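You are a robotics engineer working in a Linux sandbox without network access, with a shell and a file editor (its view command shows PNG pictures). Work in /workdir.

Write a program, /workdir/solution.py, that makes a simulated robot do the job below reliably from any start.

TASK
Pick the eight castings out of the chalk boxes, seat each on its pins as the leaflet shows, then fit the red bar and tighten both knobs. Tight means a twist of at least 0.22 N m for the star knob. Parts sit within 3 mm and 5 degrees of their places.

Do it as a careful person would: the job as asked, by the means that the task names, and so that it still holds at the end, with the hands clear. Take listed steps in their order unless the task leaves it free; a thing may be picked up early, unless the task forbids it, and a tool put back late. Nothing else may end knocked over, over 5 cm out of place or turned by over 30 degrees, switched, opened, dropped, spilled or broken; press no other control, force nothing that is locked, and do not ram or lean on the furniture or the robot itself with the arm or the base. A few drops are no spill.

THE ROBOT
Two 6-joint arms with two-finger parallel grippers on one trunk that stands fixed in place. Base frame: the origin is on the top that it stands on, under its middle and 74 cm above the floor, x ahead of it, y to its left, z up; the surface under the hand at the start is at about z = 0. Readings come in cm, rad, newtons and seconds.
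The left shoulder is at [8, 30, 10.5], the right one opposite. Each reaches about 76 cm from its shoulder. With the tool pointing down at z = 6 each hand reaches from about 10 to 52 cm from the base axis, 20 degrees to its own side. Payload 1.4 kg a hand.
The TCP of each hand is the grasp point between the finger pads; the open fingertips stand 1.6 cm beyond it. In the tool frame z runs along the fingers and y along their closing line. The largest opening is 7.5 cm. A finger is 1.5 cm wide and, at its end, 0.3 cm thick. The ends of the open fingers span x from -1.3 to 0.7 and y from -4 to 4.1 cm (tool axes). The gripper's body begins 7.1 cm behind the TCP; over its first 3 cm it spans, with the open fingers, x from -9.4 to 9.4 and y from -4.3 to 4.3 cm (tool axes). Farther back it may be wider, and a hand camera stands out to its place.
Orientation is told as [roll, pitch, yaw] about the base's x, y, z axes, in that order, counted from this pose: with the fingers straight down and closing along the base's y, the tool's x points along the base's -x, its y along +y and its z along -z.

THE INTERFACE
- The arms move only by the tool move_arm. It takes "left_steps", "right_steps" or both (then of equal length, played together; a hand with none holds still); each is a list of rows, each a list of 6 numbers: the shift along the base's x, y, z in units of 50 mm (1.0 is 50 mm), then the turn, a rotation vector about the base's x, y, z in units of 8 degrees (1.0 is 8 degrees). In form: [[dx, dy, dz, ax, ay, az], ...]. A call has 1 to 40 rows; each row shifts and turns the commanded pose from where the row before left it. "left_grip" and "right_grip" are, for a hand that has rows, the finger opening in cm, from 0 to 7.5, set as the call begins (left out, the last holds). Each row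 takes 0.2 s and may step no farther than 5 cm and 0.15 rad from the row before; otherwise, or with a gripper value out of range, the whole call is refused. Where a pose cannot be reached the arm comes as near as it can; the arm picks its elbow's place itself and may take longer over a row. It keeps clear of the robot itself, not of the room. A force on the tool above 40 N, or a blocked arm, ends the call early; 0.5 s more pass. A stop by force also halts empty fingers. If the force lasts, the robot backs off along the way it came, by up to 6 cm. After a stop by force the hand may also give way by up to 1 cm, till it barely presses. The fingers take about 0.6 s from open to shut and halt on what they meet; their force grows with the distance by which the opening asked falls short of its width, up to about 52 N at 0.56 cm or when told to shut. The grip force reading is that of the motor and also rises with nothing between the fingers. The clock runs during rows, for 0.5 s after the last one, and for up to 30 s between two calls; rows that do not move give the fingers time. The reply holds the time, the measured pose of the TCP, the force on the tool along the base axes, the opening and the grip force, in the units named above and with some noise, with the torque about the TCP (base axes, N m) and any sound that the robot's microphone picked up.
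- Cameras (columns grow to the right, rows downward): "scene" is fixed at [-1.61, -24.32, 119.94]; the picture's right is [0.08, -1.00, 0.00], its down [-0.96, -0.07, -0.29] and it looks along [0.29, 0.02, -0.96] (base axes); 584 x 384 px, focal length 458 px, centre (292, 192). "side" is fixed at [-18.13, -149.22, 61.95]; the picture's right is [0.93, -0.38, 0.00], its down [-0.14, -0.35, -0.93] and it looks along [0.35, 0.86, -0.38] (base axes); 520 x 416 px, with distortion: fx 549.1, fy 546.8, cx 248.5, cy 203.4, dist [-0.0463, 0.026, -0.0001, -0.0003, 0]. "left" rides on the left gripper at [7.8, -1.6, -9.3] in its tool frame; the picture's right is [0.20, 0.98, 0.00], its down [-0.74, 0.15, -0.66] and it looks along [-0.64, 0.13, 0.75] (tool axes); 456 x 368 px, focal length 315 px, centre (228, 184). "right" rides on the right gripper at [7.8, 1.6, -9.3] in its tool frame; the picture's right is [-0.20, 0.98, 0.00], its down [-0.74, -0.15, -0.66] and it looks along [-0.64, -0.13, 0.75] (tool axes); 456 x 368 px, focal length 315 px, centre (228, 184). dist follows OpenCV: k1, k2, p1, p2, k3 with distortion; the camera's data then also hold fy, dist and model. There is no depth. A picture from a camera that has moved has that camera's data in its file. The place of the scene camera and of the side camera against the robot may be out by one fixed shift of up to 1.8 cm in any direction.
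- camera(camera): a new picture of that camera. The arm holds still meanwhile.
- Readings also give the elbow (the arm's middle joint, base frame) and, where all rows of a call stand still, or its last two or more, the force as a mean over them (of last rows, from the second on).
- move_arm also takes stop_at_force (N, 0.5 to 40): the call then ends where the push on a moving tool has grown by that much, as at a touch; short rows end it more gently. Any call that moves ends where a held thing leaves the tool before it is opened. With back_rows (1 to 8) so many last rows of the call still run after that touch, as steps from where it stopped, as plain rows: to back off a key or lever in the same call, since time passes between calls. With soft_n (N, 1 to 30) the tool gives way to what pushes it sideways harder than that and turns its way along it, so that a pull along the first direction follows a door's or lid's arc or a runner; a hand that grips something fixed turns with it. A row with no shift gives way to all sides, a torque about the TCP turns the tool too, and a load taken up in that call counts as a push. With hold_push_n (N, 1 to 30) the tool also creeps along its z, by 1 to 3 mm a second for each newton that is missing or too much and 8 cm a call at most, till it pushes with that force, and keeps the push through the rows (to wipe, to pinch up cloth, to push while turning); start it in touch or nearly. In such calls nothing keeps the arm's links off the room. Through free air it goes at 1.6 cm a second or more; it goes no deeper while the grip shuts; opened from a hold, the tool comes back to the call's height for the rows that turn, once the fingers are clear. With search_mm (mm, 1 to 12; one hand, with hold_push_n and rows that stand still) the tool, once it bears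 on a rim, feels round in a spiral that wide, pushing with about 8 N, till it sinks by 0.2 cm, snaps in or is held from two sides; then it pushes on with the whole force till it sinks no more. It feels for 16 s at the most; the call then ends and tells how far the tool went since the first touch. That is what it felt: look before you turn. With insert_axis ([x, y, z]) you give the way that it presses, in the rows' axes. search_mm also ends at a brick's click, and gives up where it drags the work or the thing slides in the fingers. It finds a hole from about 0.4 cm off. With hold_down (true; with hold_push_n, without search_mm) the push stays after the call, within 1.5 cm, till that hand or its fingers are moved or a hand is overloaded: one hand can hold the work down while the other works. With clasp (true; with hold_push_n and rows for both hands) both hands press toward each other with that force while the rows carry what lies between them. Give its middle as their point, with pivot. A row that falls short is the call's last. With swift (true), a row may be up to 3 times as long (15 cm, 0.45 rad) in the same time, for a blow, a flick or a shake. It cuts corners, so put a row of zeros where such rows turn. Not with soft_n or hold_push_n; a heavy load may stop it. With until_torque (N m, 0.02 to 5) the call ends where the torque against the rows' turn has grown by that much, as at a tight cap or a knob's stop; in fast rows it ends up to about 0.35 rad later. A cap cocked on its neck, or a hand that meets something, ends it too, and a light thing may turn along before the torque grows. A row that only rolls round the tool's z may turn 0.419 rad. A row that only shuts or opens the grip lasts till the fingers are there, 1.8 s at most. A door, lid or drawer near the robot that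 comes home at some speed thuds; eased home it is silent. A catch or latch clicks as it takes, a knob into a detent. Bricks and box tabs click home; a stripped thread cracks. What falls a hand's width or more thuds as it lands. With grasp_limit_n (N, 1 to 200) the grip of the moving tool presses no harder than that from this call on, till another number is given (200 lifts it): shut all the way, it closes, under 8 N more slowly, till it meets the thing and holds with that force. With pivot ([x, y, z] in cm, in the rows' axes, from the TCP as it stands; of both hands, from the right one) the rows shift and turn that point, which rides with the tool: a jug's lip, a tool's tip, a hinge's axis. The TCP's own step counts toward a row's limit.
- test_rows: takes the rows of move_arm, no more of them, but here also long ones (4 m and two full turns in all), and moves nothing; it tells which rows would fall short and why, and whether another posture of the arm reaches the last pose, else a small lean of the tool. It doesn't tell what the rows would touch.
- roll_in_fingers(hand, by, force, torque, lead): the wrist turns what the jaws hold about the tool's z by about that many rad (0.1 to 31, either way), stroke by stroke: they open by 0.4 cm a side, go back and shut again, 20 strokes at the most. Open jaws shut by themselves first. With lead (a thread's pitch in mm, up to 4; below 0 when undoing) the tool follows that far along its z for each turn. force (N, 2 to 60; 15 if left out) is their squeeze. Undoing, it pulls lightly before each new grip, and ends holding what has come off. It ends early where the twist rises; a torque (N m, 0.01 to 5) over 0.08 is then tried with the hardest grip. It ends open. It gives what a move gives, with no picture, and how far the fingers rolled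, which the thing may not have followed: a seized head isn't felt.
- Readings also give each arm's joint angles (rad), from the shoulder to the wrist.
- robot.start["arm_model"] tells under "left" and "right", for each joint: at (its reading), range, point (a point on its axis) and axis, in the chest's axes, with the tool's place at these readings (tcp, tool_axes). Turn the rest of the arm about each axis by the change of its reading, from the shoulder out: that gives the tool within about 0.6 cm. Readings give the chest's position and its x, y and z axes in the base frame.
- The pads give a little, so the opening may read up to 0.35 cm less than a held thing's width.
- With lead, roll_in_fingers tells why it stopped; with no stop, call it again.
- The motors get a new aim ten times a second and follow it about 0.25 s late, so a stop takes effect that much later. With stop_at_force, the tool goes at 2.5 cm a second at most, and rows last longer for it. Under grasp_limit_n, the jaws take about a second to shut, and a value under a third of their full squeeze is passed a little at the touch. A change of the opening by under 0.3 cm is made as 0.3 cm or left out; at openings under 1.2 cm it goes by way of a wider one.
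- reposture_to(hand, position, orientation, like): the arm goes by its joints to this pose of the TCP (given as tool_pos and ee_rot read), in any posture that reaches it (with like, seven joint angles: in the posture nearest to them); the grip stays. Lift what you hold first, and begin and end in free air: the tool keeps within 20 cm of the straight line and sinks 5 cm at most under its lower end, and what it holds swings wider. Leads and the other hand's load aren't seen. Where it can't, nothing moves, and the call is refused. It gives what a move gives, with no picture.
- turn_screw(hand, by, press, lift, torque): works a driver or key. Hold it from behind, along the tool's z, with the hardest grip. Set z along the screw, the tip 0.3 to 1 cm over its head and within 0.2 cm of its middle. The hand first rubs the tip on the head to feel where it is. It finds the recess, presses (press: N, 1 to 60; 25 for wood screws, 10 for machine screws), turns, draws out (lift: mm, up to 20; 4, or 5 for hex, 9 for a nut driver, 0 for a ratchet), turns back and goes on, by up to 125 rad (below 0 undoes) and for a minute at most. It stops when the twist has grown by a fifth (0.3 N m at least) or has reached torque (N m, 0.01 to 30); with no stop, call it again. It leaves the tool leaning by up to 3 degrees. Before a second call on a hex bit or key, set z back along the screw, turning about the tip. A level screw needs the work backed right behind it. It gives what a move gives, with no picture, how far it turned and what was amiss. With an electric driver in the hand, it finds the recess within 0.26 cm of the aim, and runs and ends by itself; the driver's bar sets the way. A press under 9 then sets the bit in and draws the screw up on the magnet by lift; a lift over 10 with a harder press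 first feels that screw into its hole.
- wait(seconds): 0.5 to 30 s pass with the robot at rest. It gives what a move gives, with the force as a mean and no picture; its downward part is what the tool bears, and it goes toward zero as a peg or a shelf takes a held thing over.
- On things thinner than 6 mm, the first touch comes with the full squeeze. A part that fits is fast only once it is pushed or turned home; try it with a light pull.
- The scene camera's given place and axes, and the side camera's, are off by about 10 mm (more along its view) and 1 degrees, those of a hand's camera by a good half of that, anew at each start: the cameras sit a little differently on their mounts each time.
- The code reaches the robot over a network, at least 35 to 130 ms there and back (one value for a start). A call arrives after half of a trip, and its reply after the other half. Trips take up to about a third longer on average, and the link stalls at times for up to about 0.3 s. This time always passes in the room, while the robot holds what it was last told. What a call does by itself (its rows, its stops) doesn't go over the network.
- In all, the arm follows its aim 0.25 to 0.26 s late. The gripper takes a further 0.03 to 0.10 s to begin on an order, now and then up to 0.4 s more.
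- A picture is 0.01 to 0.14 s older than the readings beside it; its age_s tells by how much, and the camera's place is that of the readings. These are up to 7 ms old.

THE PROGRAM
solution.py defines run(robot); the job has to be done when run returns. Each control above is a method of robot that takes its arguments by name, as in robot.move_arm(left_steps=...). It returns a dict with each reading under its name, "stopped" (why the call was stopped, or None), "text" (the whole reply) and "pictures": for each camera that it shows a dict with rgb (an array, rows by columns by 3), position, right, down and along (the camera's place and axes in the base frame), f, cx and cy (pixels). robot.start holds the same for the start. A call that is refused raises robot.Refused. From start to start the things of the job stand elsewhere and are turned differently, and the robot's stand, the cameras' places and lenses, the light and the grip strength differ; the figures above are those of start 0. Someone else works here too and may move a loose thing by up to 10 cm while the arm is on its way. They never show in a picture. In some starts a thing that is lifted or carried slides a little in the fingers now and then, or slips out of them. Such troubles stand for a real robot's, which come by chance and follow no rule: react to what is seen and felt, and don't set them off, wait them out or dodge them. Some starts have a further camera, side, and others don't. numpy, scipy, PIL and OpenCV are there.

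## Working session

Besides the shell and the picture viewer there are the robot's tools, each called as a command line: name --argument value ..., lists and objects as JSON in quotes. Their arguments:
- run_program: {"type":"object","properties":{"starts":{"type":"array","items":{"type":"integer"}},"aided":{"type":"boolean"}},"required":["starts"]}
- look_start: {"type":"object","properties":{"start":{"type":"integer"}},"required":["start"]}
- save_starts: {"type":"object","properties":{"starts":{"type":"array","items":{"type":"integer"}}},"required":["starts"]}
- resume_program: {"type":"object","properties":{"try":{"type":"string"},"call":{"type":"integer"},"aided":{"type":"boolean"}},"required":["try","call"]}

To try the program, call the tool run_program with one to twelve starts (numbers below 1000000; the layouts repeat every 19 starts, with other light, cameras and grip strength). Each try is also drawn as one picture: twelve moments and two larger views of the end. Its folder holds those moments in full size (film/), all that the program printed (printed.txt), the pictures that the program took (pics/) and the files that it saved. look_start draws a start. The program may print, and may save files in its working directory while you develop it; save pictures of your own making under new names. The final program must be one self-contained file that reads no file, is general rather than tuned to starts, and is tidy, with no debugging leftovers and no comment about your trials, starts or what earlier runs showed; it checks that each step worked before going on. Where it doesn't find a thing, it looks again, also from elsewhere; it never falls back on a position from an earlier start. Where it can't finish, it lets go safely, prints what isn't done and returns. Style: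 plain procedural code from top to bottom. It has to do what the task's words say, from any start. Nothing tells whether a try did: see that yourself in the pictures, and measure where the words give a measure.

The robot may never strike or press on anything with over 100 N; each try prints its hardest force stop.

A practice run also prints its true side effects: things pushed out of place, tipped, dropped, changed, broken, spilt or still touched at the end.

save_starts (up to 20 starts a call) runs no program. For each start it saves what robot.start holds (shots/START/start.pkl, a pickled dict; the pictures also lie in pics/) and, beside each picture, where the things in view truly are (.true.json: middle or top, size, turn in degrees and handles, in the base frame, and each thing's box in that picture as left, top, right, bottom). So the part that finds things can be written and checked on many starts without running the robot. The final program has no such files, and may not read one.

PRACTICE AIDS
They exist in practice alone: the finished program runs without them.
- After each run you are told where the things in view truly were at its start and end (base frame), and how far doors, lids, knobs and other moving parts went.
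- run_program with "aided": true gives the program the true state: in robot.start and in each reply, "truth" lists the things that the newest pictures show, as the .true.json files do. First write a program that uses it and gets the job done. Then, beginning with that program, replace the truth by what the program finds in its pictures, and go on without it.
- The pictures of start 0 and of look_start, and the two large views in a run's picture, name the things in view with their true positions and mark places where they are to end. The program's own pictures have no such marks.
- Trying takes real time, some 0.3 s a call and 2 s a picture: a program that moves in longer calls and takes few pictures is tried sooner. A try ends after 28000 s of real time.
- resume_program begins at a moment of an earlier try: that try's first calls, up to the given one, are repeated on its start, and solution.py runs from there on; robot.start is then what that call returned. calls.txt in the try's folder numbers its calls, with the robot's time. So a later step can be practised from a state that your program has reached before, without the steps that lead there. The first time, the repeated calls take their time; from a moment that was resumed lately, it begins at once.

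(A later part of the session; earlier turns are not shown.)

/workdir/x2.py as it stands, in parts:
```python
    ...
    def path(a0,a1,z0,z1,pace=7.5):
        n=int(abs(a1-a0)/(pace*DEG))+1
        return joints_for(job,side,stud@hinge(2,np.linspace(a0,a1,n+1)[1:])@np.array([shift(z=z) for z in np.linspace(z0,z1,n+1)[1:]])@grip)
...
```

run_program --starts '[313,314,315,316,317,319,320,321,322,323,324,325]' --aided false

```text
start 313: the program ran to its end; ended at 1157 s after 530 calls; force stops 0; side effects: none; picture: runs/037_start313/film.png
truly, at the start (base frame, cm): left-hand steering arm middle [33.6, -20.0, 1.0], turned -173.0 degrees; right-hand hub carrier middle [9.9, 51.3, 1.0], turned -91.0 degrees; drop link middle [47.4, 64.7, 1.0], turned -96.0 degrees; right-hand caliper bracket middle [15.0, -1.9, 1.0], turned 137.0 degrees; left-hand caliper bracket middle [37.3, 55.5, 1.0], turned -62.0 degrees; wishbone middle [44.9, -4.0, 1.0], turned 43.0 degrees; right-hand steering arm middle [14.7, 64.8, 1.0], turned 63.0 degrees; left-hand hub carrier middle [18.9, -26.9, 1.0], turned -127.0 degrees; keeper bar middle [50.4, 27.2, 1.2], turned -90.0 degrees; star knob middle [60.9, 50.9, 1.4], turned -176.0 degrees; star knob middle [29.1, -9.4, 1.4], turned -42.0 degrees; tape measure middle [68.5, -31.0, 3.3], turned -60.0 degrees
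truly, at the end (base frame, cm): left-hand steering arm middle [37.7, 35.8, 2.8], turned -90.0 degrees; right-hand hub carrier middle [37.6, 28.6, 2.8], turned -90.0 degrees; drop link middle [37.7, 21.4, 2.8], turned -90.0 degrees; right-hand caliper bracket middle [37.7, 14.2, 2.8], turned -90.0 degrees; left-hand caliper bracket middle [26.3, 35.8, 2.8], turned 90.0 degrees; wishbone middle [26.6, 28.6, 2.8], turned 90.0 degrees; right-hand steering arm middle [26.3, 21.4, 2.8], turned 90.0 degrees; left-hand hub carrier middle [26.4, 14.2, 2.8], turned 90.0 degrees; keeper bar middle [32.0, 25.1, 5.0], turned -90.0 degrees; star knob middle [32.0, 40.8, 6.0], turned -137.0 degrees; star knob middle [32.0, 9.2, 6.0], turned 46.0 degrees
Done: castings seated, bar fitted, both knobs tight.

start 314: the program ran to its end; ended at 1676 s after 747 calls; force stops 0; side effects: none; picture: runs/037_start314/film.png
truly, at the start (base frame, cm): left-hand steering arm middle [46.4, -68.1, 1.0], turned 18.0 degrees; right-hand hub carrier middle [28.6, 11.3, 1.0], turned -111.0 degrees; drop link middle [16.4, 2.1, 1.0], turned 173.0 degrees; right-hand caliper bracket middle [11.0, -47.9, 1.0], turned 141.0 degrees; left-hand caliper bracket middle [27.2, -2.0, 1.0], turned 145.0 degrees; wishbone middle [30.0, -55.9, 1.0], turned -117.0 degrees; right-hand steering arm middle [38.6, 25.4, 1.0], turned -177.0 degrees; left-hand hub carrier middle [16.7, -67.1, 1.0], turned 99.0 degrees; keeper bar middle [49.8, -35.8, 1.2], turned -91.0 degrees; star knob middle [50.0, -3.4, 1.4], turned -148.0 degrees; star knob middle [24.9, -46.4, 1.4], turned -97.0 degrees; calculator middle [66.5, 31.0, 1.0], turned -102.0 degrees
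truly, at the end (base frame, cm): left-hand steering arm middle [37.7, -14.2, 2.8], turned -90.0 degrees; right-hand hub carrier middle [37.6, -21.4, 2.8], turned -90.0 degrees; drop link middle [37.7, -28.6, 2.8], turned -90.0 degrees; right-hand caliper bracket middle [37.7, -35.8, 2.8], turned -90.0 degrees; left-hand caliper bracket middle [26.3, -14.2, 2.8], turned 90.0 degrees; wishbone middle [26.6, -21.4, 2.8], turned 90.0 degrees; right-hand steering arm middle [26.4, -28.6, 2.8], turned 90.0 degrees; left-hand hub carrier middle [26.5, -35.8, 2.8], turned 90.0 degrees; keeper bar middle [32.0, -25.0, 5.0], turned 90.0 degrees; star knob middle [32.0, -9.2, 6.0], turned 132.0 degrees; star knob middle [32.0, -40.8, 6.0], turned -164.0 degrees; hub nut middle [25.0, 94.5, 0.7], turned -80.0 degrees
Done: castings seated, bar fitted, both knobs tight.

start 315: the program ran to its end; ended at 1427 s after 653 calls; force stops 0; side effects: none; picture: runs/037_start315/film.png
truly, at the start (base frame, cm): left-hand steering arm middle [42.6, -30.1, 1.0], turned -19.0 degrees; right-hand hub carrier middle [23.5, 45.2, 1.0], turned -14.0 degrees; drop link middle [15.0, 59.6, 1.0], turned 142.0 degrees; right-hand caliper bracket middle [8.6, -13.8, 1.0], turned 58.0 degrees; left-hand caliper bracket middle [48.9, 47.8, 1.0], turned -40.0 degrees; wishbone middle [28.5, -14.2, 1.0], turned -159.0 degrees; right-hand steering arm middle [2.5, 49.2, 1.0], turned 121.0 degrees; left-hand hub carrier middle [24.4, -35.7, 1.0], turned -52.0 degrees; keeper bar middle [45.2, 15.9, 1.2], turned -97.0 degrees; star knob middle [35.3, 51.6, 1.4], turned 114.0 degrees; star knob middle [53.9, -16.4, 1.4], turned -138.0 degrees; pin jig leaflet middle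 [61.4, 17.1, 13.3], turned -90.0 degrees; tape measure middle [63.5, -41.0, 3.3], turned -60.0 degrees
truly, at the end (base frame, cm): left-hand steering arm middle [32.7, 25.8, 2.8], turned -90.0 degrees; right-hand hub carrier middle [32.6, 18.6, 2.8], turned -90.0 degrees; drop link middle [32.7, 11.4, 2.8], turned -90.0 degrees; right-hand caliper bracket middle [32.7, 4.2, 2.8], turned -90.0 degrees; left-hand caliper bracket middle [21.3, 25.8, 2.8], turned 90.0 degrees; wishbone middle [21.7, 18.6, 2.8], turned 90.0 degrees; right-hand steering arm middle [21.3, 11.4, 2.8], turned 90.0 degrees; left-hand hub carrier middle [21.4, 4.2, 2.8], turned 90.0 degrees; keeper bar middle [27.0, 15.1, 5.0], turned -90.0 degrees; star knob middle [27.0, 30.8, 6.0], turned 89.0 degrees; star knob middle [27.0, -0.8, 6.0], turned -43.0 degrees
Done: castings seated, bar fitted, both knobs tight.

start 316: the program ran to its end; ended at 1188 s after 529 calls; force stops 0; side effects: none; picture: runs/037_start316/film.png
truly, at the start (base frame, cm): left-hand steering arm middle [49.6, -16.2, 1.0], turned -56.0 degrees; right-hand hub carrier middle [17.0, 43.7, 1.0], turned -55.0 degrees; drop link middle [23.9, 62.8, 1.0], turned -92.0 degrees; right-hand caliper bracket middle [12.6, 9.0, 1.0], turned 172.0 degrees; left-hand caliper bracket middle [40.8, 54.3, 1.0], turned -38.0 degrees; wishbone middle [50.0, -1.5, 1.0], turned 175.0 degrees; right-hand steering arm middle [6.1, 59.7, 1.0], turned -163.0 degrees; left-hand hub carrier middle [16.3, -19.7, 1.0], turned -141.0 degrees; keeper bar middle [49.4, 24.0, 1.2], turned -99.0 degrees; star knob middle [55.4, 55.4, 1.4], turned 172.0 degrees; star knob middle [25.1, -3.6, 1.4], turned 104.0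 degrees; tape measure middle [68.5, -31.0, 3.3], turned -60.0 degrees
truly, at the end (base frame, cm): left-hand steering arm middle [37.7, 35.8, 2.8], turned -90.0 degrees; right-hand hub carrier middle [37.6, 28.6, 2.8], turned -90.0 degrees; drop link middle [37.7, 21.4, 2.8], turned -90.0 degrees; right-hand caliper bracket middle [37.7, 14.2, 2.8], turned -90.0 degrees; left-hand caliper bracket middle [26.3, 35.8, 2.8], turned 90.0 degrees; wishbone middle [26.6, 28.6, 2.8], turned 90.0 degrees; right-hand steering arm middle [26.4, 21.4, 2.8], turned 90.0 degrees; left-hand hub carrier middle [26.4, 14.2, 2.8], turned 90.0 degrees; keeper bar middle [32.0, 25.1, 5.0], turned 90.0 degrees; star knob middle [32.0, 40.8, 6.0], turned 120.0 degrees; star knob middle [32.0, 9.2, 6.0], turned 60.0 degrees
Done: castings seated, bar fitted, both knobs tight.

start 317: the program ran to its end; ended at 1211 s after 533 calls; force stops 0; side effects: none; picture: runs/037_start317/film.png
truly, at the start (base frame, cm): left-hand steering arm middle [46.0, -26.4, 1.0], turned 28.0 degrees; right-hand hub carrier middle [18.9, 40.3, 1.0], turned 177.0 degrees; drop link middle [31.4, 65.1, 1.0], turned 108.0 degrees; right-hand caliper bracket middle [35.3, -8.7, 1.0], turned 2.0 degrees; left-hand caliper bracket middle [47.8, 40.9, 1.0], turned 49.0 degrees; wishbone middle [15.2, -15.8, 1.0], turned -138.0 degrees; right-hand steering arm middle [10.8, 53.9, 1.0], turned 62.0 degrees; left-hand hub carrier middle [27.2, -33.7, 1.0], turned -24.0 degrees; keeper bar middle [48.3, 14.8, 1.2], turned -91.0 degrees; star knob middle [29.1, 39.9, 1.4], turned -80.0 degrees; star knob middle [27.9, -23.5, 1.4], turned 90.0 degrees; pin jig leaflet middle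 [63.8, 11.5, 13.3], turned -85.0 degrees; tape measure middle [68.5, -41.0, 3.3], turned -60.0 degrees
truly, at the end (base frame, cm): left-hand steering arm middle [37.7, 25.8, 2.8], turned -90.0 degrees; right-hand hub carrier middle [37.6, 18.6, 2.8], turned -90.0 degrees; drop link middle [37.7, 11.4, 2.8], turned -90.0 degrees; right-hand caliper bracket middle [37.7, 4.2, 2.8], turned -90.0 degrees; left-hand caliper bracket middle [26.3, 25.8, 2.8], turned 90.0 degrees; wishbone middle [26.6, 18.6, 2.8], turned 90.0 degrees; right-hand steering arm middle [26.4, 11.4, 2.8], turned 90.0 degrees; left-hand hub carrier middle [26.5, 4.2, 2.8], turned 90.0 degrees; keeper bar middle [32.0, 15.1, 5.0], turned -90.0 degrees; star knob middle [32.0, 30.8, 6.0], turned -29.0 degrees; star knob middle [32.0, -0.8, 6.0], turned 74.0 degrees
Done: castings seated, bar fitted, both knobs tight.

start 319: the program ran to its end; ended at 1249 s after 543 calls; force stops 0; side effects: none; picture: runs/037_start319/film.png
truly, at the start (base frame, cm): left-hand steering arm middle [41.1, -33.1, 1.0], turned 175.0 degrees; right-hand hub carrier middle [13.6, 14.5, 1.0], turned 129.0 degrees; drop link middle [56.2, 28.3, 1.0], turned -74.0 degrees; right-hand caliper bracket middle [21.4, -31.4, 1.0], turned 100.0 degrees; left-hand caliper bracket middle [40.8, 23.7, 1.0], turned 48.0 degrees; wishbone middle [25.0, -47.3, 1.0], turned 99.0 degrees; right-hand steering arm middle [27.7, 26.1, 1.0], turned -37.0 degrees; left-hand hub carrier middle [53.4, -47.8, 1.0], turned -72.0 degrees; keeper bar middle [50.2, -8.3, 1.2], turned 88.0 degrees; star knob middle [41.3, 14.3, 1.4], turned 39.0 degrees; star knob middle [62.5, -33.8, 1.4], turned 11.0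 degrees; calculator middle [66.5, 51.0, 1.0], turned -102.0 degrees; pin jig leaflet middle [65.6, -8.0, 13.3], turned -88.0 degrees
truly, at the end (base frame, cm): left-hand steering arm middle [37.6, 5.8, 2.8], turned -90.0 degrees; right-hand hub carrier middle [37.6, -1.4, 2.8], turned -89.0 degrees; drop link middle [37.7, -8.6, 2.8], turned -90.0 degrees; right-hand caliper bracket middle [37.7, -15.8, 2.8], turned -90.0 degrees; left-hand caliper bracket middle [26.3, 5.8, 2.8], turned 90.0 degrees; wishbone middle [26.7, -1.4, 2.8], turned 90.0 degrees; right-hand steering arm middle [26.3, -8.6, 2.8], turned 90.0 degrees; left-hand hub carrier middle [26.4, -15.8, 2.8], turned 90.0 degrees; keeper bar middle [32.0, -5.0, 5.0], turned 90.0 degrees; star knob middle [32.0, 10.8, 6.0], turned 45.0 degrees; star knob middle [32.0, -20.8, 6.0], turned 44.0 degrees
Done: castings seated, bar fitted, both knobs tight.

start 320: the program ran to its end; ended at 1275 s after 558 calls; force stops 0; side effects: none; picture: runs/037_start320/film.png
truly, at the start (base frame, cm): left-hand steering arm middle [37.1, -23.8, 1.0], turned -163.0 degrees; right-hand hub carrier middle [15.4, 48.1, 1.0], turned 25.0 degrees; drop link middle [1.1, 47.8, 1.0], turned 96.0 degrees; right-hand caliper bracket middle [13.2, -0.2, 1.0], turned -92.0 degrees; left-hand caliper bracket middle [31.9, 59.2, 1.0], turned -49.0 degrees; wishbone middle [22.0, -28.9, 1.0], turned 56.0 degrees; right-hand steering arm middle [16.8, 70.6, 1.0], turned 109.0 degrees; left-hand hub carrier middle [22.6, -14.9, 1.0], turned -71.0 degrees; keeper bar middle [45.7, 26.4, 1.2], turned -92.0 degrees; star knob middle [35.3, 40.8, 1.4], turned -147.0 degrees; star knob middle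 [42.3, -11.2, 1.4], turned 101.0 degrees; pin jig leaflet middle [61.2, 19.4, 13.3], turned -93.0 degrees; tape measure middle [63.5, -36.0, 3.3], turned -60.0 degrees
truly, at the end (base frame, cm): left-hand steering arm middle [32.6, 30.8, 2.8], turned -90.0 degrees; right-hand hub carrier middle [32.6, 23.6, 2.8], turned -90.0 degrees; drop link middle [32.7, 16.4, 2.8], turned -90.0 degrees; right-hand caliper bracket middle [32.7, 9.2, 2.8], turned -90.0 degrees; left-hand caliper bracket middle [21.3, 30.8, 2.8], turned 90.0 degrees; wishbone middle [21.6, 23.6, 2.8], turned 90.0 degrees; right-hand steering arm middle [21.4, 16.4, 2.8], turned 90.0 degrees; left-hand hub carrier middle [21.4, 9.2, 2.8], turned 90.0 degrees; keeper bar middle [27.0, 19.9, 5.0], turned -90.0 degrees; star knob middle [27.0, 35.8, 6.0], turned -81.0 degrees; star knob middle [27.0, 4.2, 6.0], turned 151.0 degrees
Done: castings seated, bar fitted, both knobs tight.

start 321: the program ran to its end; ended at 1286 s after 580 calls; force stops 0; side effects: none; picture: runs/037_start321/film.png
truly, at the start (base frame, cm): left-hand steering arm middle [40.6, -13.8, 1.0], turned -111.0 degrees; right-hand hub carrier middle [25.0, 57.9, 1.0], turned -168.0 degrees; drop link middle [-0.8, 51.1, 1.0], turned 26.0 degrees; right-hand caliper bracket middle [14.4, 5.5, 1.0], turned -159.0 degrees; left-hand caliper bracket middle [51.4, 57.7, 1.0], turned -74.0 degrees; wishbone middle [36.5, 3.5, 1.0], turned -64.0 degrees; right-hand steering arm middle [29.7, 78.2, 1.0], turned -55.0 degrees; left-hand hub carrier middle [20.3, -9.7, 1.0], turned -49.0 degrees; keeper bar middle [43.5, 29.6, 1.2], turned -90.0 degrees; star knob middle [39.9, 58.1, 1.4], turned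 138.0 degrees; star knob middle [51.8, 2.5, 1.4], turned 167.0 degrees; pin jig leaflet middle [60.9, 29.6, 13.3], turned -93.0 degrees; tape measure middle [63.5, -26.0, 3.3], turned -60.0 degrees
truly, at the end (base frame, cm): left-hand steering arm middle [32.7, 40.8, 2.8], turned -90.0 degrees; right-hand hub carrier middle [32.6, 33.6, 2.8], turned -91.0 degrees; drop link middle [32.7, 26.4, 2.8], turned -90.0 degrees; right-hand caliper bracket middle [32.7, 19.2, 2.8], turned -90.0 degrees; left-hand caliper bracket middle [21.3, 40.8, 2.8], turned 90.0 degrees; wishbone middle [21.6, 33.6, 2.8], turned 90.0 degrees; right-hand steering arm middle [21.4, 26.4, 2.8], turned 90.0 degrees; left-hand hub carrier middle [21.4, 19.2, 2.8], turned 90.0 degrees; keeper bar middle [27.1, 30.1, 5.0], turned -90.0 degrees; star knob middle [27.0, 45.8, 6.0], turned -14.0 degrees; star knob middle [27.0, 14.2, 6.0], turned 85.0 degrees
Done: castings seated, bar fitted, both knobs tight.

start 322: the program ran to its end; ended at 1229 s after 536 calls; force stops 0; side effects: none; picture: runs/037_start322/film.png
truly, at the start (base frame, cm): left-hand steering arm middle [26.5, -55.3, 1.0], turned 108.0 degrees; right-hand hub carrier middle [13.3, 0.3, 1.0], turned 42.0 degrees; drop link middle [40.3, 17.6, 1.0], turned 11.0 degrees; right-hand caliper bracket middle [30.5, -38.5, 1.0], turned -58.0 degrees; left-hand caliper bracket middle [21.9, 19.2, 1.0], turned -92.0 degrees; wishbone middle [45.0, -39.8, 1.0], turned 90.0 degrees; right-hand steering arm middle [29.6, 35.1, 1.0], turned -77.0 degrees; left-hand hub carrier middle [15.8, -42.7, 1.0], turned -94.0 degrees; keeper bar middle [48.3, -9.0, 1.2], turned -92.0 degrees; star knob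 middle [33.2, 14.3, 1.4], turned -107.0 degrees; star knob middle [56.4, -49.6, 1.4], turned 143.0 degrees; pin jig leaflet middle [65.5, -17.2, 13.3], turned -87.0 degrees; calculator middle [66.5, 41.0, 1.0], turned -102.0 degrees
truly, at the end (base frame, cm): left-hand steering arm middle [37.7, -4.2, 2.8], turned -90.0 degrees; right-hand hub carrier middle [37.6, -11.4, 2.8], turned -90.0 degrees; drop link middle [37.7, -18.6, 2.8], turned -90.0 degrees; right-hand caliper bracket middle [37.7, -25.8, 2.8], turned -90.0 degrees; left-hand caliper bracket middle [26.3, -4.2, 2.8], turned 90.0 degrees; wishbone middle [26.7, -11.4, 2.8], turned 90.0 degrees; right-hand steering arm middle [26.4, -18.6, 2.8], turned 90.0 degrees; left-hand hub carrier middle [26.4, -25.8, 2.8], turned 90.0 degrees; keeper bar middle [32.0, -15.0, 5.0], turned -90.0 degrees; star knob middle [32.0, 0.8, 6.0], turned 131.0 degrees; star knob middle [32.0, -30.8, 6.0], turned 151.0 degrees
Done: castings seated, bar fitted, both knobs tight.

start 323: the program ran to its end; ended at 1244 s after 586 calls; force stops 0; side effects: none; picture: runs/037_start323/film.png
truly, at the start (base frame, cm): left-hand steering arm middle [35.5, -70.9, 1.0], turned -126.0 degrees; right-hand hub carrier middle [8.8, -13.2, 1.0], turned -136.0 degrees; drop link middle [29.6, 23.8, 1.0], turned -66.0 degrees; right-hand caliper bracket middle [13.3, -53.4, 1.0], turned 97.0 degrees; left-hand caliper bracket middle [32.9, 2.0, 1.0], turned -108.0 degrees; wishbone middle [45.4, -49.8, 1.0], turned 66.0 degrees; right-hand steering arm middle [11.7, 15.3, 1.0], turned -167.0 degrees; left-hand hub carrier middle [50.8, -72.1, 1.0], turned -7.0 degrees; keeper bar middle [50.5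, -19.4, 1.2], turned -90.0 degrees; star knob middle [50.0, 12.3, 1.4], turned 14.0 degrees; star knob middle [63.4, -58.9, 1.4], turned 2.0 degrees; calculator middle [66.5, 31.0, 1.0], turned -102.0 degrees
truly, at the end (base frame, cm): left-hand steering arm middle [37.7, -14.2, 2.8], turned -90.0 degrees; right-hand hub carrier middle [37.6, -21.4, 2.8], turned -90.0 degrees; drop link middle [37.7, -28.6, 2.8], turned -90.0 degrees; right-hand caliper bracket middle [37.7, -35.8, 2.8], turned -91.0 degrees; left-hand caliper bracket middle [26.3, -14.2, 2.8], turned 90.0 degrees; wishbone middle [26.6, -21.4, 2.8], turned 90.0 degrees; right-hand steering arm middle [26.4, -28.6, 2.8], turned 90.0 degrees; left-hand hub carrier middle [26.4, -35.8, 2.8], turned 90.0 degrees; keeper bar middle [32.0, -24.9, 5.0], turned -90.0 degrees; star knob middle [32.0, -9.2, 6.0], turned -46.0 degrees; star knob middle [32.0, -40.8, 6.0], turned -2.0 degrees
Done: castings seated, bar fitted, both knobs tight.

start 324: the program ran to its end; ended at 1209 s after 536 calls; force stops 0; side effects: none; picture: runs/037_start324/film.png
truly, at the start (base frame, cm): left-hand steering arm middle [26.4, -60.5, 1.0], turned 120.0 degrees; right-hand hub carrier middle [13.1, -13.8, 1.0], turned -16.0 degrees; drop link middle [47.5, 15.2, 1.0], turned 165.0 degrees; right-hand caliper bracket middle [17.0, -47.1, 1.0], turned 106.0 degrees; left-hand caliper bracket middle [45.1, -1.8, 1.0], turned 72.0 degrees; wishbone middle [54.3, -50.2, 1.0], turned -71.0 degrees; right-hand steering arm middle [9.0, 10.3, 1.0], turned 0.0 degrees; left-hand hub carrier middle [7.7, -63.1, 1.0], turned -151.0 degrees; keeper bar middle [47.9, -26.5, 1.2], turned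 -93.0 degrees; star knob middle [37.8, 7.0, 1.4], turned 147.0 degrees; star knob middle [46.4, -68.8, 1.4], turned 44.0 degrees; pin jig leaflet middle [65.0, -19.0, 13.3], turned -91.0 degrees; calculator middle [66.5, 31.0, 1.0], turned -102.0 degrees
truly, at the end (base frame, cm): left-hand steering arm middle [37.7, -14.2, 2.8], turned -90.0 degrees; right-hand hub carrier middle [37.6, -21.4, 2.8], turned -90.0 degrees; drop link middle [37.7, -28.6, 2.8], turned -90.0 degrees; right-hand caliper bracket middle [37.7, -35.8, 2.8], turned -90.0 degrees; left-hand caliper bracket middle [26.3, -14.2, 2.8], turned 90.0 degrees; wishbone middle [26.7, -21.4, 2.8], turned 90.0 degrees; right-hand steering arm middle [26.4, -28.6, 2.8], turned 90.0 degrees; left-hand hub carrier middle [26.4, -35.8, 2.8], turned 90.0 degrees; keeper bar middle [32.0, -25.1, 5.0], turned -90.0 degrees; star knob middle [32.0, -9.2, 6.0], turned 121.0 degrees; star knob middle [32.0, -40.8, 6.0], turned 118.0 degrees
Done: castings seated, bar fitted, both knobs tight.

start 325: the program ran to its end; ended at 1298 s after 578 calls; force stops 0; side effects: none; picture: runs/037_start325/film.png
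truly, at the start (base frame, cm): left-hand steering arm middle [44.0, -63.0, 1.0], turned 89.0 degrees; right-hand hub carrier middle [4.7, -12.2, 1.0], turned 85.0 degrees; drop link middle [49.4, 16.4, 1.0], turned -91.0 degrees; right-hand caliper bracket middle [8.4, -62.0, 1.0], turned 105.0 degrees; left-hand caliper bracket middle [31.8, 4.1, 1.0], turned 34.0 degrees; wishbone middle [31.2, -62.6, 1.0], turned -173.0 degrees; right-hand steering arm middle [16.3, 11.1, 1.0], turned 66.0 degrees; left-hand hub carrier middle [29.9, -49.2, 1.0], turned -12.0 degrees; keeper bar middle [48.7, -32.6, 1.2], turned -90.0 degrees; star knob middle [60.9, 2.9, 1.4], turned 85.0 degrees; star knob middle [52.9, -56.5, 1.4], turned 111.0 degrees; calculator middle [66.5, 31.0, 1.0], turned -102.0 degrees
truly, at the end (base frame, cm): left-hand steering arm middle [37.7, -14.2, 2.8], turned -90.0 degrees; right-hand hub carrier middle [37.6, -21.4, 2.8], turned -90.0 degrees; drop link middle [37.7, -28.6, 2.8], turned -90.0 degrees; right-hand caliper bracket middle [37.7, -35.8, 2.8], turned -90.0 degrees; left-hand caliper bracket middle [26.3, -14.2, 2.8], turned 90.0 degrees; wishbone middle [26.7, -21.4, 2.8], turned 90.0 degrees; right-hand steering arm middle [26.3, -28.6, 2.8], turned 90.0 degrees; left-hand hub carrier middle [26.4, -35.8, 2.8], turned 90.0 degrees; keeper bar middle [32.0, -25.0, 5.0], turned 90.0 degrees; star knob middle [32.0, -9.2, 6.0], turned 58.0 degrees; star knob middle [32.0, -40.8, 6.0], turned 121.0 degrees
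Done: castings seated, bar fitted, both knobs tight.
```

```bash
cd /workdir && ls runs/037_start314 && head -c 1200 runs/037_start314/calls.txt; echo; echo ...; tail -n 14 runs/037_start314/calls.txt | cut -c1-260; echo; for d in runs/037_*; do echo "$d: thud $(grep -ci thud $d/calls.txt) left $(grep -ciE 'left the|leaves the|slip' $d/calls.txt) refused $(grep -ci refus $d/calls.txt)"; done
```

```text
calls.txt
film
film.png
pics
printed.txt
solution.py
1 3.5 s move_arm
2 6.5 s move_arm
3 12.5 s move_arm
4 16.5 s move_arm
5 16.6 s camera
6 25.6 s move_arm
7 30.4 s move_arm
8 30.5 s camera
9 34.2 s move_arm
10 34.2 s camera
11 38.3 s move_arm
12 38.4 s camera
13 54.7 s move_arm
14 60.9 s move_arm
15 61.0 s camera
16 65.2 s move_arm
17 65.3 s camera
18 71.7 s move_arm
19 71.8 s camera
20 76.2 s move_arm
21 76.3 s camera
22 79.5 s move_arm
23 79.6 s camera
24 102.7 s move_arm
25 102.7 s camera
26 103.6 s camera
27 106.8 s move_arm
28 106.9 s camera
29 108.6 s move_arm
30 108.7 s camera
31 109.8 s move_arm
32 111.5 s move_arm
33 113.0 s move_arm
34 114.5 s move_arm
35 116.8 s move_arm
36 124.0 s move_arm
37 124.1 s camera
38 126.5 s move_arm
39 128.4 s move_arm
40 129.4 s move_arm
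41 132.0 s move_arm
42 133.2 s move_arm
43 139.6 s move_arm
44 139.7 s camera
45 142.6 s move_arm
46 142.7 s camera
47 144.6 s move_arm
48 144.7 s camera
49 145.8 s move_arm
50 147.6 s move_arm
51 148.6 s move_arm
52 150.8 s move_arm
53 157.6 s move_arm
54 157.7 s camera
55 159.5 s move_arm
56 160.9 s move_arm
57 162.3 s move_arm
58 162.4 s camera
59 163.8 s move_arm
60 163.9 s camera
61 166.2 s move_arm
62 168.2 s move_arm
63 170.0 s move_arm
64 170.8 s mov
...
734 1657.9 s move_arm
735 1659.3 s move_arm
736 1660.7 s move_arm
737 1662.1 s move_arm
738 1663.5 s move_arm
739 1664.9 s move_arm
740 1666.3 s move_arm
741 1667.3 s move_arm
742 1670.1 s move_arm
743 1671.1 s move_arm
744 1671.2 s camera
745 1674.1 s move_arm
746 1674.9 s reposture_to
747 1675.7 s move_arm

runs/037_start313: thud 0 left 0 refused 0
runs/037_start314: thud 0 left 0 refused 0
runs/037_start315: thud 0 left 0 refused 0
runs/037_start316: thud 0 left 0 refused 0
runs/037_start317: thud 0 left 0 refused 0
runs/037_start319: thud 0 left 0 refused 0
runs/037_start320: thud 0 left 0 refused 0
runs/037_start321: thud 0 left 0 refused 0
runs/037_start322: thud 0 left 0 refused 0
runs/037_start323: thud 0 left 0 refused 0
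runs/037_start324: thud 0 left 0 refused 0
runs/037_start325: thud 0 left 0 refused 0
```

View /workdir/runs/037_start314/film.png

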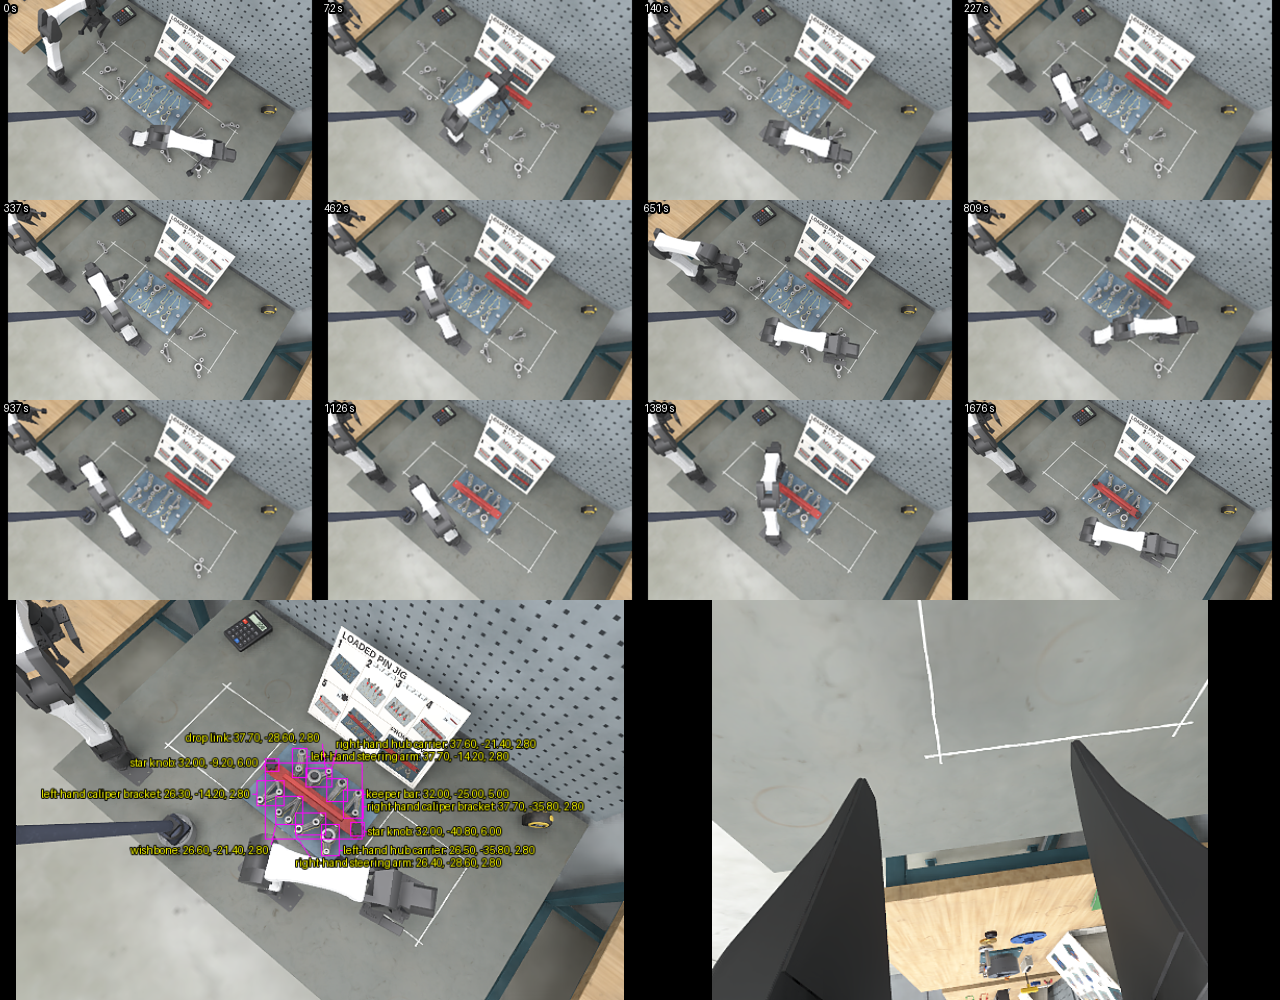

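View /workdir/runs/037_start315/film.png

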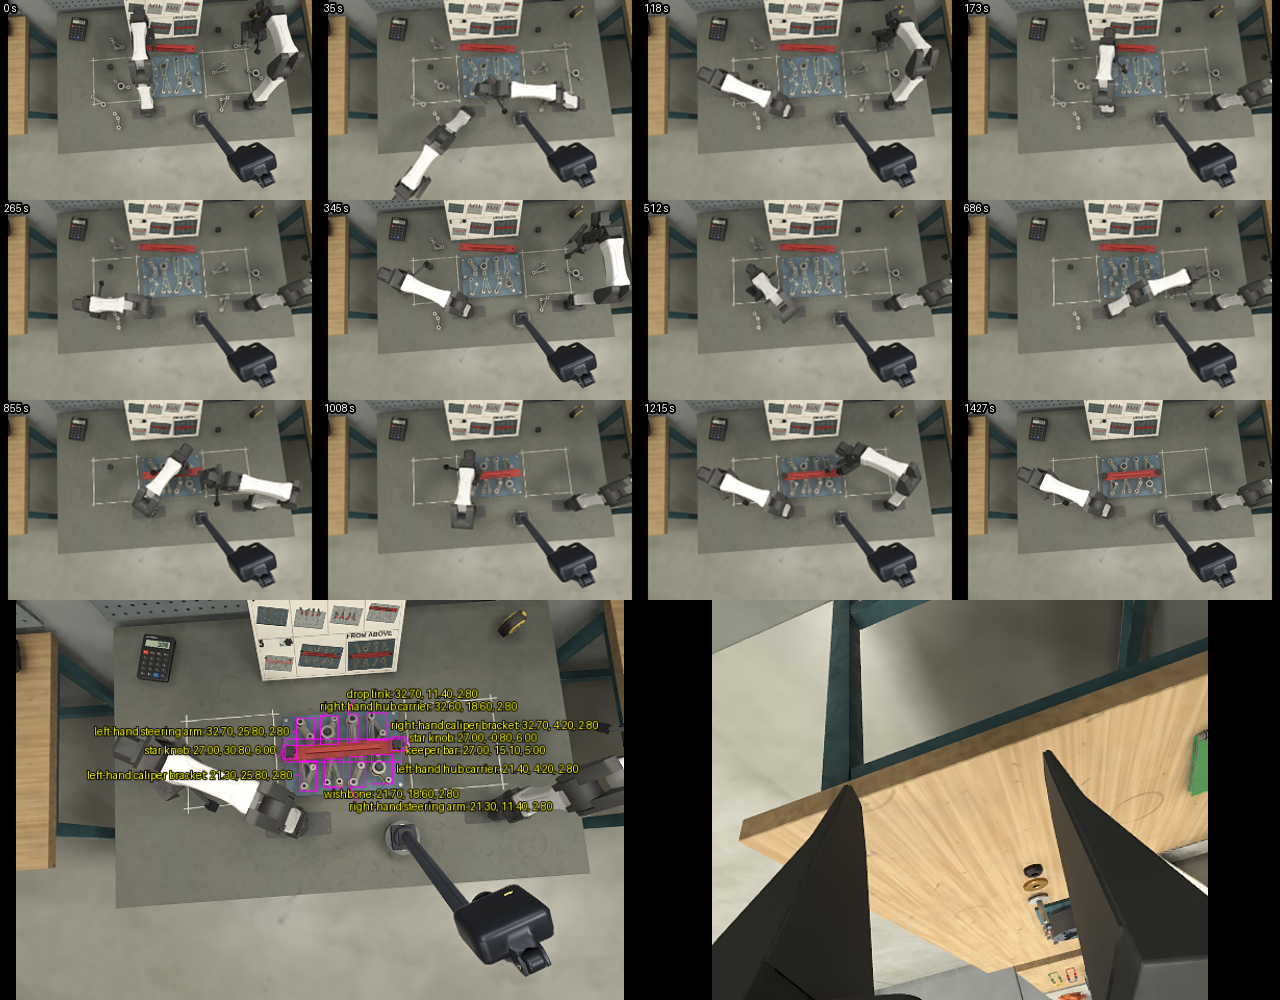

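```bash
cd /workdir && ls runs/037_start314/pics | head -8; for d in runs/037_*; do echo "$d $(ls $d/pics/*.png | wc -l) pics; scene $(ls $d/pics/*scene*.png | wc -l); $(cmp -s $d/solution.py solution.py && echo same)"; done; cat runs/037_start314/pics/$(ls runs/037_start314/pics | grep json | sed -n 20p) | head -c 600; echo; for s in 304 309 311; do echo == $s; grep -n -iE -B3 -A3 'recover|left the tool|slipped' runs/036_start$s/log.txt | cut -c1-220 | head -24; done
```

```text
000_left.json
000_left.png
000_right.json
000_right.png
000_scene.json
000_scene.png
000_side.json
000_side.png
runs/037_start313 113 pics; scene 6; same
runs/037_start314 167 pics; scene 14; same
runs/037_start315 124 pics; scene 11; same
runs/037_start316 108 pics; scene 6; same
runs/037_start317 117 pics; scene 5; same
runs/037_start319 115 pics; scene 6; same
runs/037_start320 122 pics; scene 11; same
runs/037_start321 121 pics; scene 5; same
runs/037_start322 114 pics; scene 6; same
runs/037_start323 130 pics; scene 8; same
runs/037_start324 118 pics; scene 7; same
runs/037_start325 118 pics; scene 8; same
{"position": [28.02, -50.25, 14.44], "right": [0.2838, -0.9588, 0.0042], "down": [-0.638, -0.1856, 0.7474], "along": [-0.7158, -0.2148, -0.6644], "f": 314.7, "cx": 228.0, "cy": 184.0, "age_s": 0.035}
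== 304
148-  58  157.7     match near hub carrier 0.68 seen 0.56 d [-0.05  0.09 -0.11] [ 0.06 -0.02  0.03]
149-  58  157.7     match near hub carrier 0.51 seen 0.67 d [-0.16 -0.14  4.02] [-0.11  0.47 -0.05]
150-  58  157.7   => False
151:  58  157.7   recover  far hub carrier <8.42 -13.68 0.05 yaw -47.2 tilt 0.0> 0.00
152-  59  164.6     drive l 23 err [-0.08  0.16 -0.14] dq [ 0.27  0.03  0.32 -0.59  0.2   0.76] F [1.9, 1.9, 1.9] Mz -0.02 gap 7.5
153-  60  170.8     drive r 25 err [-0.12 -0.09  0.  ] dq [ 0.26 -0.19  0.13  0.17  0.08 -0.57] F [2.2, 1.9, 0.9] Mz 0.03 gap 7.46
154-  61  170.8     look #21 <4.38 -13.19 14.11 yaw -8.8 tilt 0.2>
== 309
796- 310  590.8     match left knob 0.37 seen 1.00 d [-0.15  0.1  -4.86] [-0.29  1.53 -0.2 ]
797- 310  590.8     match left knob 0.33 seen 1.00 d [-0.15  0.08 -5.43] [-0.16 -1.47 -0.2 ]
798- 310  590.8   => False
799: 310  590.8   recover  left knob <62.40 -33.80 0.00 yaw 0.0 tilt 0.0> 0.00
800- 311  595.1     drive r 11 err [0.17 0.03 0.29] dq [-0.05  0.18 -0.93  0.3   0.15 -0.13] F [-1.5, -1.1, 0.0] Mz 0.1 gap 7.46
801- 312  595.1     look #88 <56.45 -26.85 10.91 yaw -49.0 tilt 30.2>
802- 313  597.8     drive r 7 err [ 0.05 -0.11 -0.2 ] dq [-0.11  0.35 -0.16  0.02 -0.06  0.05] F [5.8, 2.0, 1.9] Mz -0.02 gap 7.46
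== 311
553- 233  504.3   drive r 5 err [ 0.04  0.05 -0.19] dq [ 0.18  0.44  0.09 -0.27 -0.04 -0.23] F [-0.5, -1.0, -2.4] Mz 0.02 gap 3.65
554- 233  504.3 => True
555- 233  504.3 set_down  right <22.00 -27.00 0.00 yaw 135.0 tilt 0.0>
556: 234  507.0   STOPPED stopped in row 8 (right hand): the held thing left the tool; the commanded pose is now the measured one
557: 234  507.0   TEXT stopped in row 8 (right hand): the held thing left the tool; the commanded pose is now the measured one
558- 234  507.0   drive r 9 err [-0.41 -1.02  0.09] dq [-1.35  0.57 -0.69  1.08 -1.32  4.95] F [-0.2, 0.1, -0.1] Mz -0.02 gap 0.0
559- 234  507.0   let_go  right 2.00
560- 235  508.0     fingers 2.0 gap 2.0 force 0.0
561- 236  510.4     drive r 6 err [-0.08  0.09  0.25] dq [ 0.24 -0.59 -0.12  0.37 -0.   -0.03] F [0.2, 1.8, -2.0] Mz -0.05 gap 2.0
562: 236  510.4 recover  wishbone <22.27 -28.78 0.00 yaw 138.7 tilt 0.0> 18.00
563- 237  513.8   drive r 10 err [-0.31  0.11  0.71] dq [-0.29 -1.22 -0.35  0.35 -0.17  0.62] F [-0.8, 2.3, -1.9] Mz -0.02 gap 2.0
564- 238  514.6   reposture_to
565- 240  523.0   drive l 23 err [-0.58 -0.37  0.19] dq [-0.8  -0.38  0.4  -0.69  0.29  0.27] F [-1.1, 2.8, -1.4] Mz 0.01 gap 7.51
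```

```bash
cd /workdir && grep -n "def tighten" -A62 solution.py | cut -c1-125; grep -n -iE 'torque|twist' runs/036_start301/log.txt | tail -8 | cut -c1-260
```

```text
2171:def tighten(job, arm):
2172-    """Turns the started knob down stroke by stroke, slowly toward the end of its thread, till it is tight.
2173-
2174-    After a missed hold the hand comes down on the knob anew, then the other hand does. A knob that
2175-    neither finds on its stud has fallen.
2176-    """
2177-    model, foot = arm["thing"], thing_of(job, arm)[:3, 3]
2178-    job["places"][model["name"]], arm["thing"] = thing_of(job, arm), None
2179-    turns_left, felt = (model["entry"] - LEAD_IN) / PITCH, False
2180-    for attempt, arm in enumerate((arm, arm, other_arm(job, arm), arm)):
2181-        if attempt:
2182-            foot = reach_for_knob(job, arm, model, max(turns_left, 0) * PITCH)
2183-        while foot is not None and turns_left > -3 and wind_back(job, arm, model, foot):
2184-            angle, before, felt = turning_room(job, arm, foot, 1), arm["q"][5], felt or attempt > 0
2185-            if angle < 30 * DEG:
2186-                break
2187-            whole = stroke(job, arm, foot, angle, (7.5 if turns_left > 1.5 else 3.0) * DEG, PITCH, until_torque=0.3)
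2188-            turns = (angle if whole else max(before - arm["q"][5], 0.3)) / (2 * np.pi)
2189-            turns_left, foot = turns_left - turns, foot - [0, 0, PITCH * turns]
2190-            if (arm["twist"] > 0.25 or not whole) and draw_tight(job, arm, foot):
2191-                let_go(job, arm, KNOB_OPENING)
2192-                if not check_off(job, arm, model["name"]):
2193-                    job["stuck"].add(model["name"])
2194-                return
2195-        let_go(job, arm, KNOB_OPENING)
2196-        if turns_left <= -3:
2197-            break
2198-    job["stuck" if felt or turns_left <= -3 else "fallen"].add(model["name"])
2199-
2200-
2201-# ---------------------------------------------------------------- the job
2202-
2203-def new_job(robot):
2204-    models = [*map(casting_model, NESTS), bar_model(), knob_model("left knob", 1), knob_model("right knob", -1)]
2205-    return {"robot": robot, "arms": {side: new_arm(robot.start, side) for side in SIDES},
2206-            "models": {model["name"]: model for model in models},
2207-            "outlines": jig_map(), "jig": jig_model(), "body": body_model(), "belief": np.zeros(len(DOUBT)),
2208-            "doubt": np.diag(DOUBT ** 2), "scene fix": np.eye(4), "jig seen": False, "leaflet": None,
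2209-            "places": {}, "sure": set(), "done": set(), "fallen": set(), "stuck": set(), "dead ends": [],
2210-            "glimpses": [], "bare": np.zeros(MAP[1], bool)}
2211-
2212-
2213-def get_bearings(job):
2214-    """Parks the arms, finds the jig and the leaflet, calibrates both arms, and surveys the table."""
2215-    draw_maps(job)
2216-    for arm in job["arms"].values():
2217-        drive(job, arm, joint_path(arm["q"], TUCKED + [arm["q"][0], 0, 0, 0, 0, 0], 5.0), rest=0)
2218-    for posture in (AWAY, ASIDE, AWAY):
2219-        for arm in job["arms"].values():
2220-            park(job, arm, posture)
2221-        pic = scene_picture(job)
2222-        score, rough = spot_rectangle(pic, "blue", PLATE_HALF, PLATE_TOP)
2223-        if score >= 0.2:
2224-            break
2225-    else:
2226-        return False
2227-    job["belief"][JIG_AT] = *rough[:2, 3], yaw_of(rough), PLATE_TOP
2228-    job["jig seen"], job["leaflet"] = True, spot_leaflet(pic, rough)
2229-    draw_maps(job)
2230-    for side in sorted(SIDES, key=lambda side: -norm(rough[:2, 3] - BASE[side])):
2231-        views = JIG_VIEWS if norm(rough[:2, 3] - BASE[side]) < 48 else JIG_VIEWS[:3]
2232-        if not calibrate(job, job["arms"][side], views) and not calibrate(job, job["arms"][side], JIG_VIEWS[::-1]):
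2233-            return False
963: 413  912.3   STOPPED stopped in row 29 (left hand): the torque grew by the amount asked; the commanded pose is now the measured one
964: 413  912.3   TEXT stopped in row 29 (left hand): the torque grew by the amount asked; the commanded pose is now the measured one
1093: 510 1198.0   STOPPED stopped in row 11 (right hand): the torque grew by the amount asked; the commanded pose is now the measured one
1094: 510 1198.0   TEXT stopped in row 11 (right hand): the torque grew by the amount asked; the commanded pose is now the measured one
```

```bash
cd /workdir && for d in runs/037_*; do echo "$d: $(ls $d/pics/*scene*.png | xargs -n1 basename | cut -d_ -f1 | tr '\n' ' ')"; done
cat > montage_final.py <<'E'
import sys,glob,os,cv2,numpy as np
d,lo,hi,out=sys.argv[1],int(sys.argv[2]),int(sys.argv[3]),sys.argv[4]
fs=[f for f in sorted(glob.glob(d+'/pics/*.png')) if lo<=int(os.path.basename(f).split('_')[0])<=hi]
W,H,C=200,160,10
tiles=[]
for f in fs:
    im=cv2.resize(cv2.imread(f),(W,H),interpolation=cv2.INTER_AREA)
    cv2.putText(im,os.path.basename(f)[:-4],(2,12),0,0.45,(0,0,0),3);cv2.putText(im,os.path.basename(f)[:-4],(2,12),0,0.45,(0,255,255),1)
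    tiles.append(im)
while len(tiles)%C: tiles.append(np.zeros((H,W,3),np.uint8))
cv2.imwrite(out,np.vstack([np.hstack(tiles[i:i+C]) for i in range(0,len(tiles),C)]))
print(len(fs))
E
ls runs/037_start314/pics/*.png | xargs -n1 basename | cut -d_ -f1 | tr '\n' ' ' | cut -c1-800; echo; grep -n "def draw_tight" -A26 solution.py | cut -c1-125; grep -n "scene_picture(" solution.py
```

```text
runs/037_start313: 000 007 148 193 264 359 
runs/037_start314: 000 007 035 174 193 207 226 243 283 286 326 421 465 573 
runs/037_start315: 000 008 038 118 165 194 235 274 325 373 607 
runs/037_start316: 000 007 037 167 269 361 
runs/037_start317: 000 008 038 110 212 
runs/037_start319: 000 007 135 232 275 475 
runs/037_start320: 000 008 038 115 116 119 152 195 198 244 263 
runs/037_start321: 000 008 038 237 505 
runs/037_start322: 000 008 107 232 354 476 
runs/037_start323: 000 007 069 116 235 280 402 524 
runs/037_start324: 000 008 087 188 232 351 472 
runs/037_start325: 000 007 064 114 215 360 374 504 
000 000 000 000 007 011 014 016 021 023 026 028 031 034 035 037 039 049 058 060 062 070 074 076 084 087 089 093 102 105 113 115 118 120 131 133 135 145 147 149 158 160 162 173 174 178 182 192 193 195 197 206 207 212 214 225 226 229 231 242 243 245 247 253 261 266 269 271 273 275 280 283 286 288 290 292 294 296 298 300 303 307 310 315 318 323 325 326 328 330 336 344 346 349 355 358 362 370 372 374 376 382 386 394 396 398 400 406 410 417 420 421 423 425 431 438 440 442 450 453 460 464 465 467 469 476 483 485 487 495 499 506 508 510 512 518 522 529 531 533 536 543 547 551 555 556 557 560 562 569 572 573 577 581 589 596 599 603 610 614 701 705 708 711 719 723 798 

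2135:def draw_tight(job, arm, foot):
2136-    """Turns on in small steps. True once the knob resists with the twist asked for."""
2137-    for pose in screw_poses(job, arm, foot, np.arange(1, 17) * 1.5 * DEG):
2138-        if arm["twist"] <= TIGHT:
2139-            drive(job, arm, joints_for(job, arm["side"], pose[None]), touching=True)
2140-    return arm["twist"] > TIGHT
2141-
2142-
2143-def wind_back(job, arm, model, foot):
2144-    """Opens the fingers, turns the hand back by whole lobes, and shuts them. True if they hold the knob."""
2145-    set_fingers(job, arm, KNOB_OPENING)
2146-    if not arm["in_step"]:
2147-        get_in_step(job, arm)
2148-    for lean in np.array([0, 8, 16]) * DEG:
2149-        arm["held"] = inv(model["grips"][np.isclose(model["leans"], lean)][0])
2150-        if turning_room(job, arm, foot, 1) + turning_room(job, arm, foot, -1) > 140 * DEG:
2151-            break
2152-    stroke(job, arm, foot, -(turning_room(job, arm, foot, -1) // (60 * DEG)) * 60 * DEG, 7.5 * DEG)
2153-    settle(job, arm, screw_poses(job, arm, foot, np.zeros(1))[0], np.zeros((1, 3)), 0.3, 1)
2154-    set_fingers(job, arm, 0.0)
2155-    return 3.0 < arm["gap"] < 4.1
2156-
2157-
2158-def reach_for_knob(job, arm, model, rise):
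2159-    """Brings the open hand down, by sight, round a knob that stands this far up its stud. Returns the knob's foot."""
2160-    on_stud, grips = model["nest"] @ shift(z=rise), model["grips"][model["leans"] == 0]
2161-    grip = grips[leeway(job, arm["side"], jig_of(job["belief"]) @ on_stud @ grips).argmax()]
1245:def scene_picture(job):
1424:            survey(job, scene_picture(job))
1554:    note_bare_table(job, scene_picture(job))
2049:    note_bare_table(job, scene_picture(job))
2221:        pic = scene_picture(job)
```

```bash
cd /workdir && python3 montage_final.py runs/037_start314 140 345 /tmp/m314.png && python3 montage_final.py runs/037_start315 100 330 /tmp/m315.png && sed -n 1408,1440p solution.py | cut -c1-125; sed -n 1540,1575p solution.py | cut -c1-125
```

```text
55
39
        options.append((cost - 6 * wished, side, pose))
    cost, side, pose = min(options, key=lambda option: option[0])
    if not np.isfinite(cost):
        return False
    arm = job["arms"][side]
    open_hand(job, arm)
    return travel(job, arm, pose) and recognise(job, look(job, arm), name, target, 17 if wide else 12)


def find(job, name):
    """Gets a close look at a thing: where it was last seen, then by the scene camera, then all over the table."""
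    job["dead ends"] = []
    for attempt in range(4):
        if name not in job["places"]:
            for arm in job["arms"].values():
                park(job, arm, (AWAY, ASIDE)[attempt == 2])
            survey(job, scene_picture(job))
        if name in job["places"]:
            place, wish = job["places"][name], None
            plan = plan_move(job, name, ferry=False)
            if plan and name != "red bar":
                wish = plan["side"], yaw_of(place @ job["models"][name]["grips"][plan["grip"]] @ DOWN)
            for wide in (name == "red bar", True):
                if name in job["places"] and view_place(job, name, place[:3, 3] + [0, 0, 1.5], wide, wish):
                    return True
                wish = None
            if name not in job["places"] or not recover(job, name, place, 0.0):
                job["dead ends"].append((name, place))
                forget(job, name)
            if name in job["done"]:
                return False
    for x, y in sorted(grid_of((27, 18), (72, 18)) + [29, 0], key=lambda xy: xy[1]):
        job["glimpses"] = []
    take = np.array([table_costs(job, side, model, place, spare) + model["setbacks"][side] for side in SIDES])
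    if ask:
        take += [refusal_costs(job, job["arms"][side], model, place, costs) for side, costs in zip(SIDES, take)]
    fit, turns = np.swapaxes([nest_costs(job, side, model) for side in SIDES], 0, 1)
    best = np.unravel_index((take + fit).argmin(), take.shape)
    cost, plan = (take + fit)[best], dict(side=SIDES[best[0]], grip=best[1], spot=None, turn=turns[best])
    if ferry and cost > fit.min() + 4.0 and np.isfinite(take).any():
        detour, other = plan_ferry(job, model, place, take + model["costs"], fit)
        cost, plan = (detour, other) if detour + 1.0 < cost else (cost, plan)
    return dict(plan, spare=spare) if np.isfinite(cost) else None


def plan_ferry(job, model, place, take, fit):
    """The best spot on the table to move a thing to, given the costs of taking it and of fitting it."""
    note_bare_table(job, scene_picture(job))
    spots = free_spots(job, model)
    way = 0.02 * norm(spots[:, :2, 3] - place[:2, 3], axis=1)

    def by_reach(side, costs):
        cheapest = np.argsort(costs)[:16]
        poses = spots[:, None] @ model["grips"][cheapest]
        return np.minimum((reach_costs(job, side, poses, backed(poses, 4.0)) + costs[cheapest]).min(1), SECOND_MOVE)

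    guess = way + sum(np.minimum(*map(by_reach, SIDES, leg)) for leg in (take, fit))
    best, hits = (np.inf, None), 0
    for k in np.argsort(guess)[:1200:3]:
        there = np.array([table_costs(job, side, model, spots[k]) for side in SIDES])
        onward = min((there + fit).min(), SECOND_MOVE - np.isfinite(there).mean())
        index, grip = np.unravel_index((take + there).argmin(), there.shape)
        total = (take + there)[index, grip] + way[k] + onward
        if total < best[0]:
            best = (total, dict(side=SIDES[index], grip=grip, spot=spots[k], turn=0.0))
        hits += total < SECOND_MOVE - 1
        if hits >= 25:
            break
    return best
```

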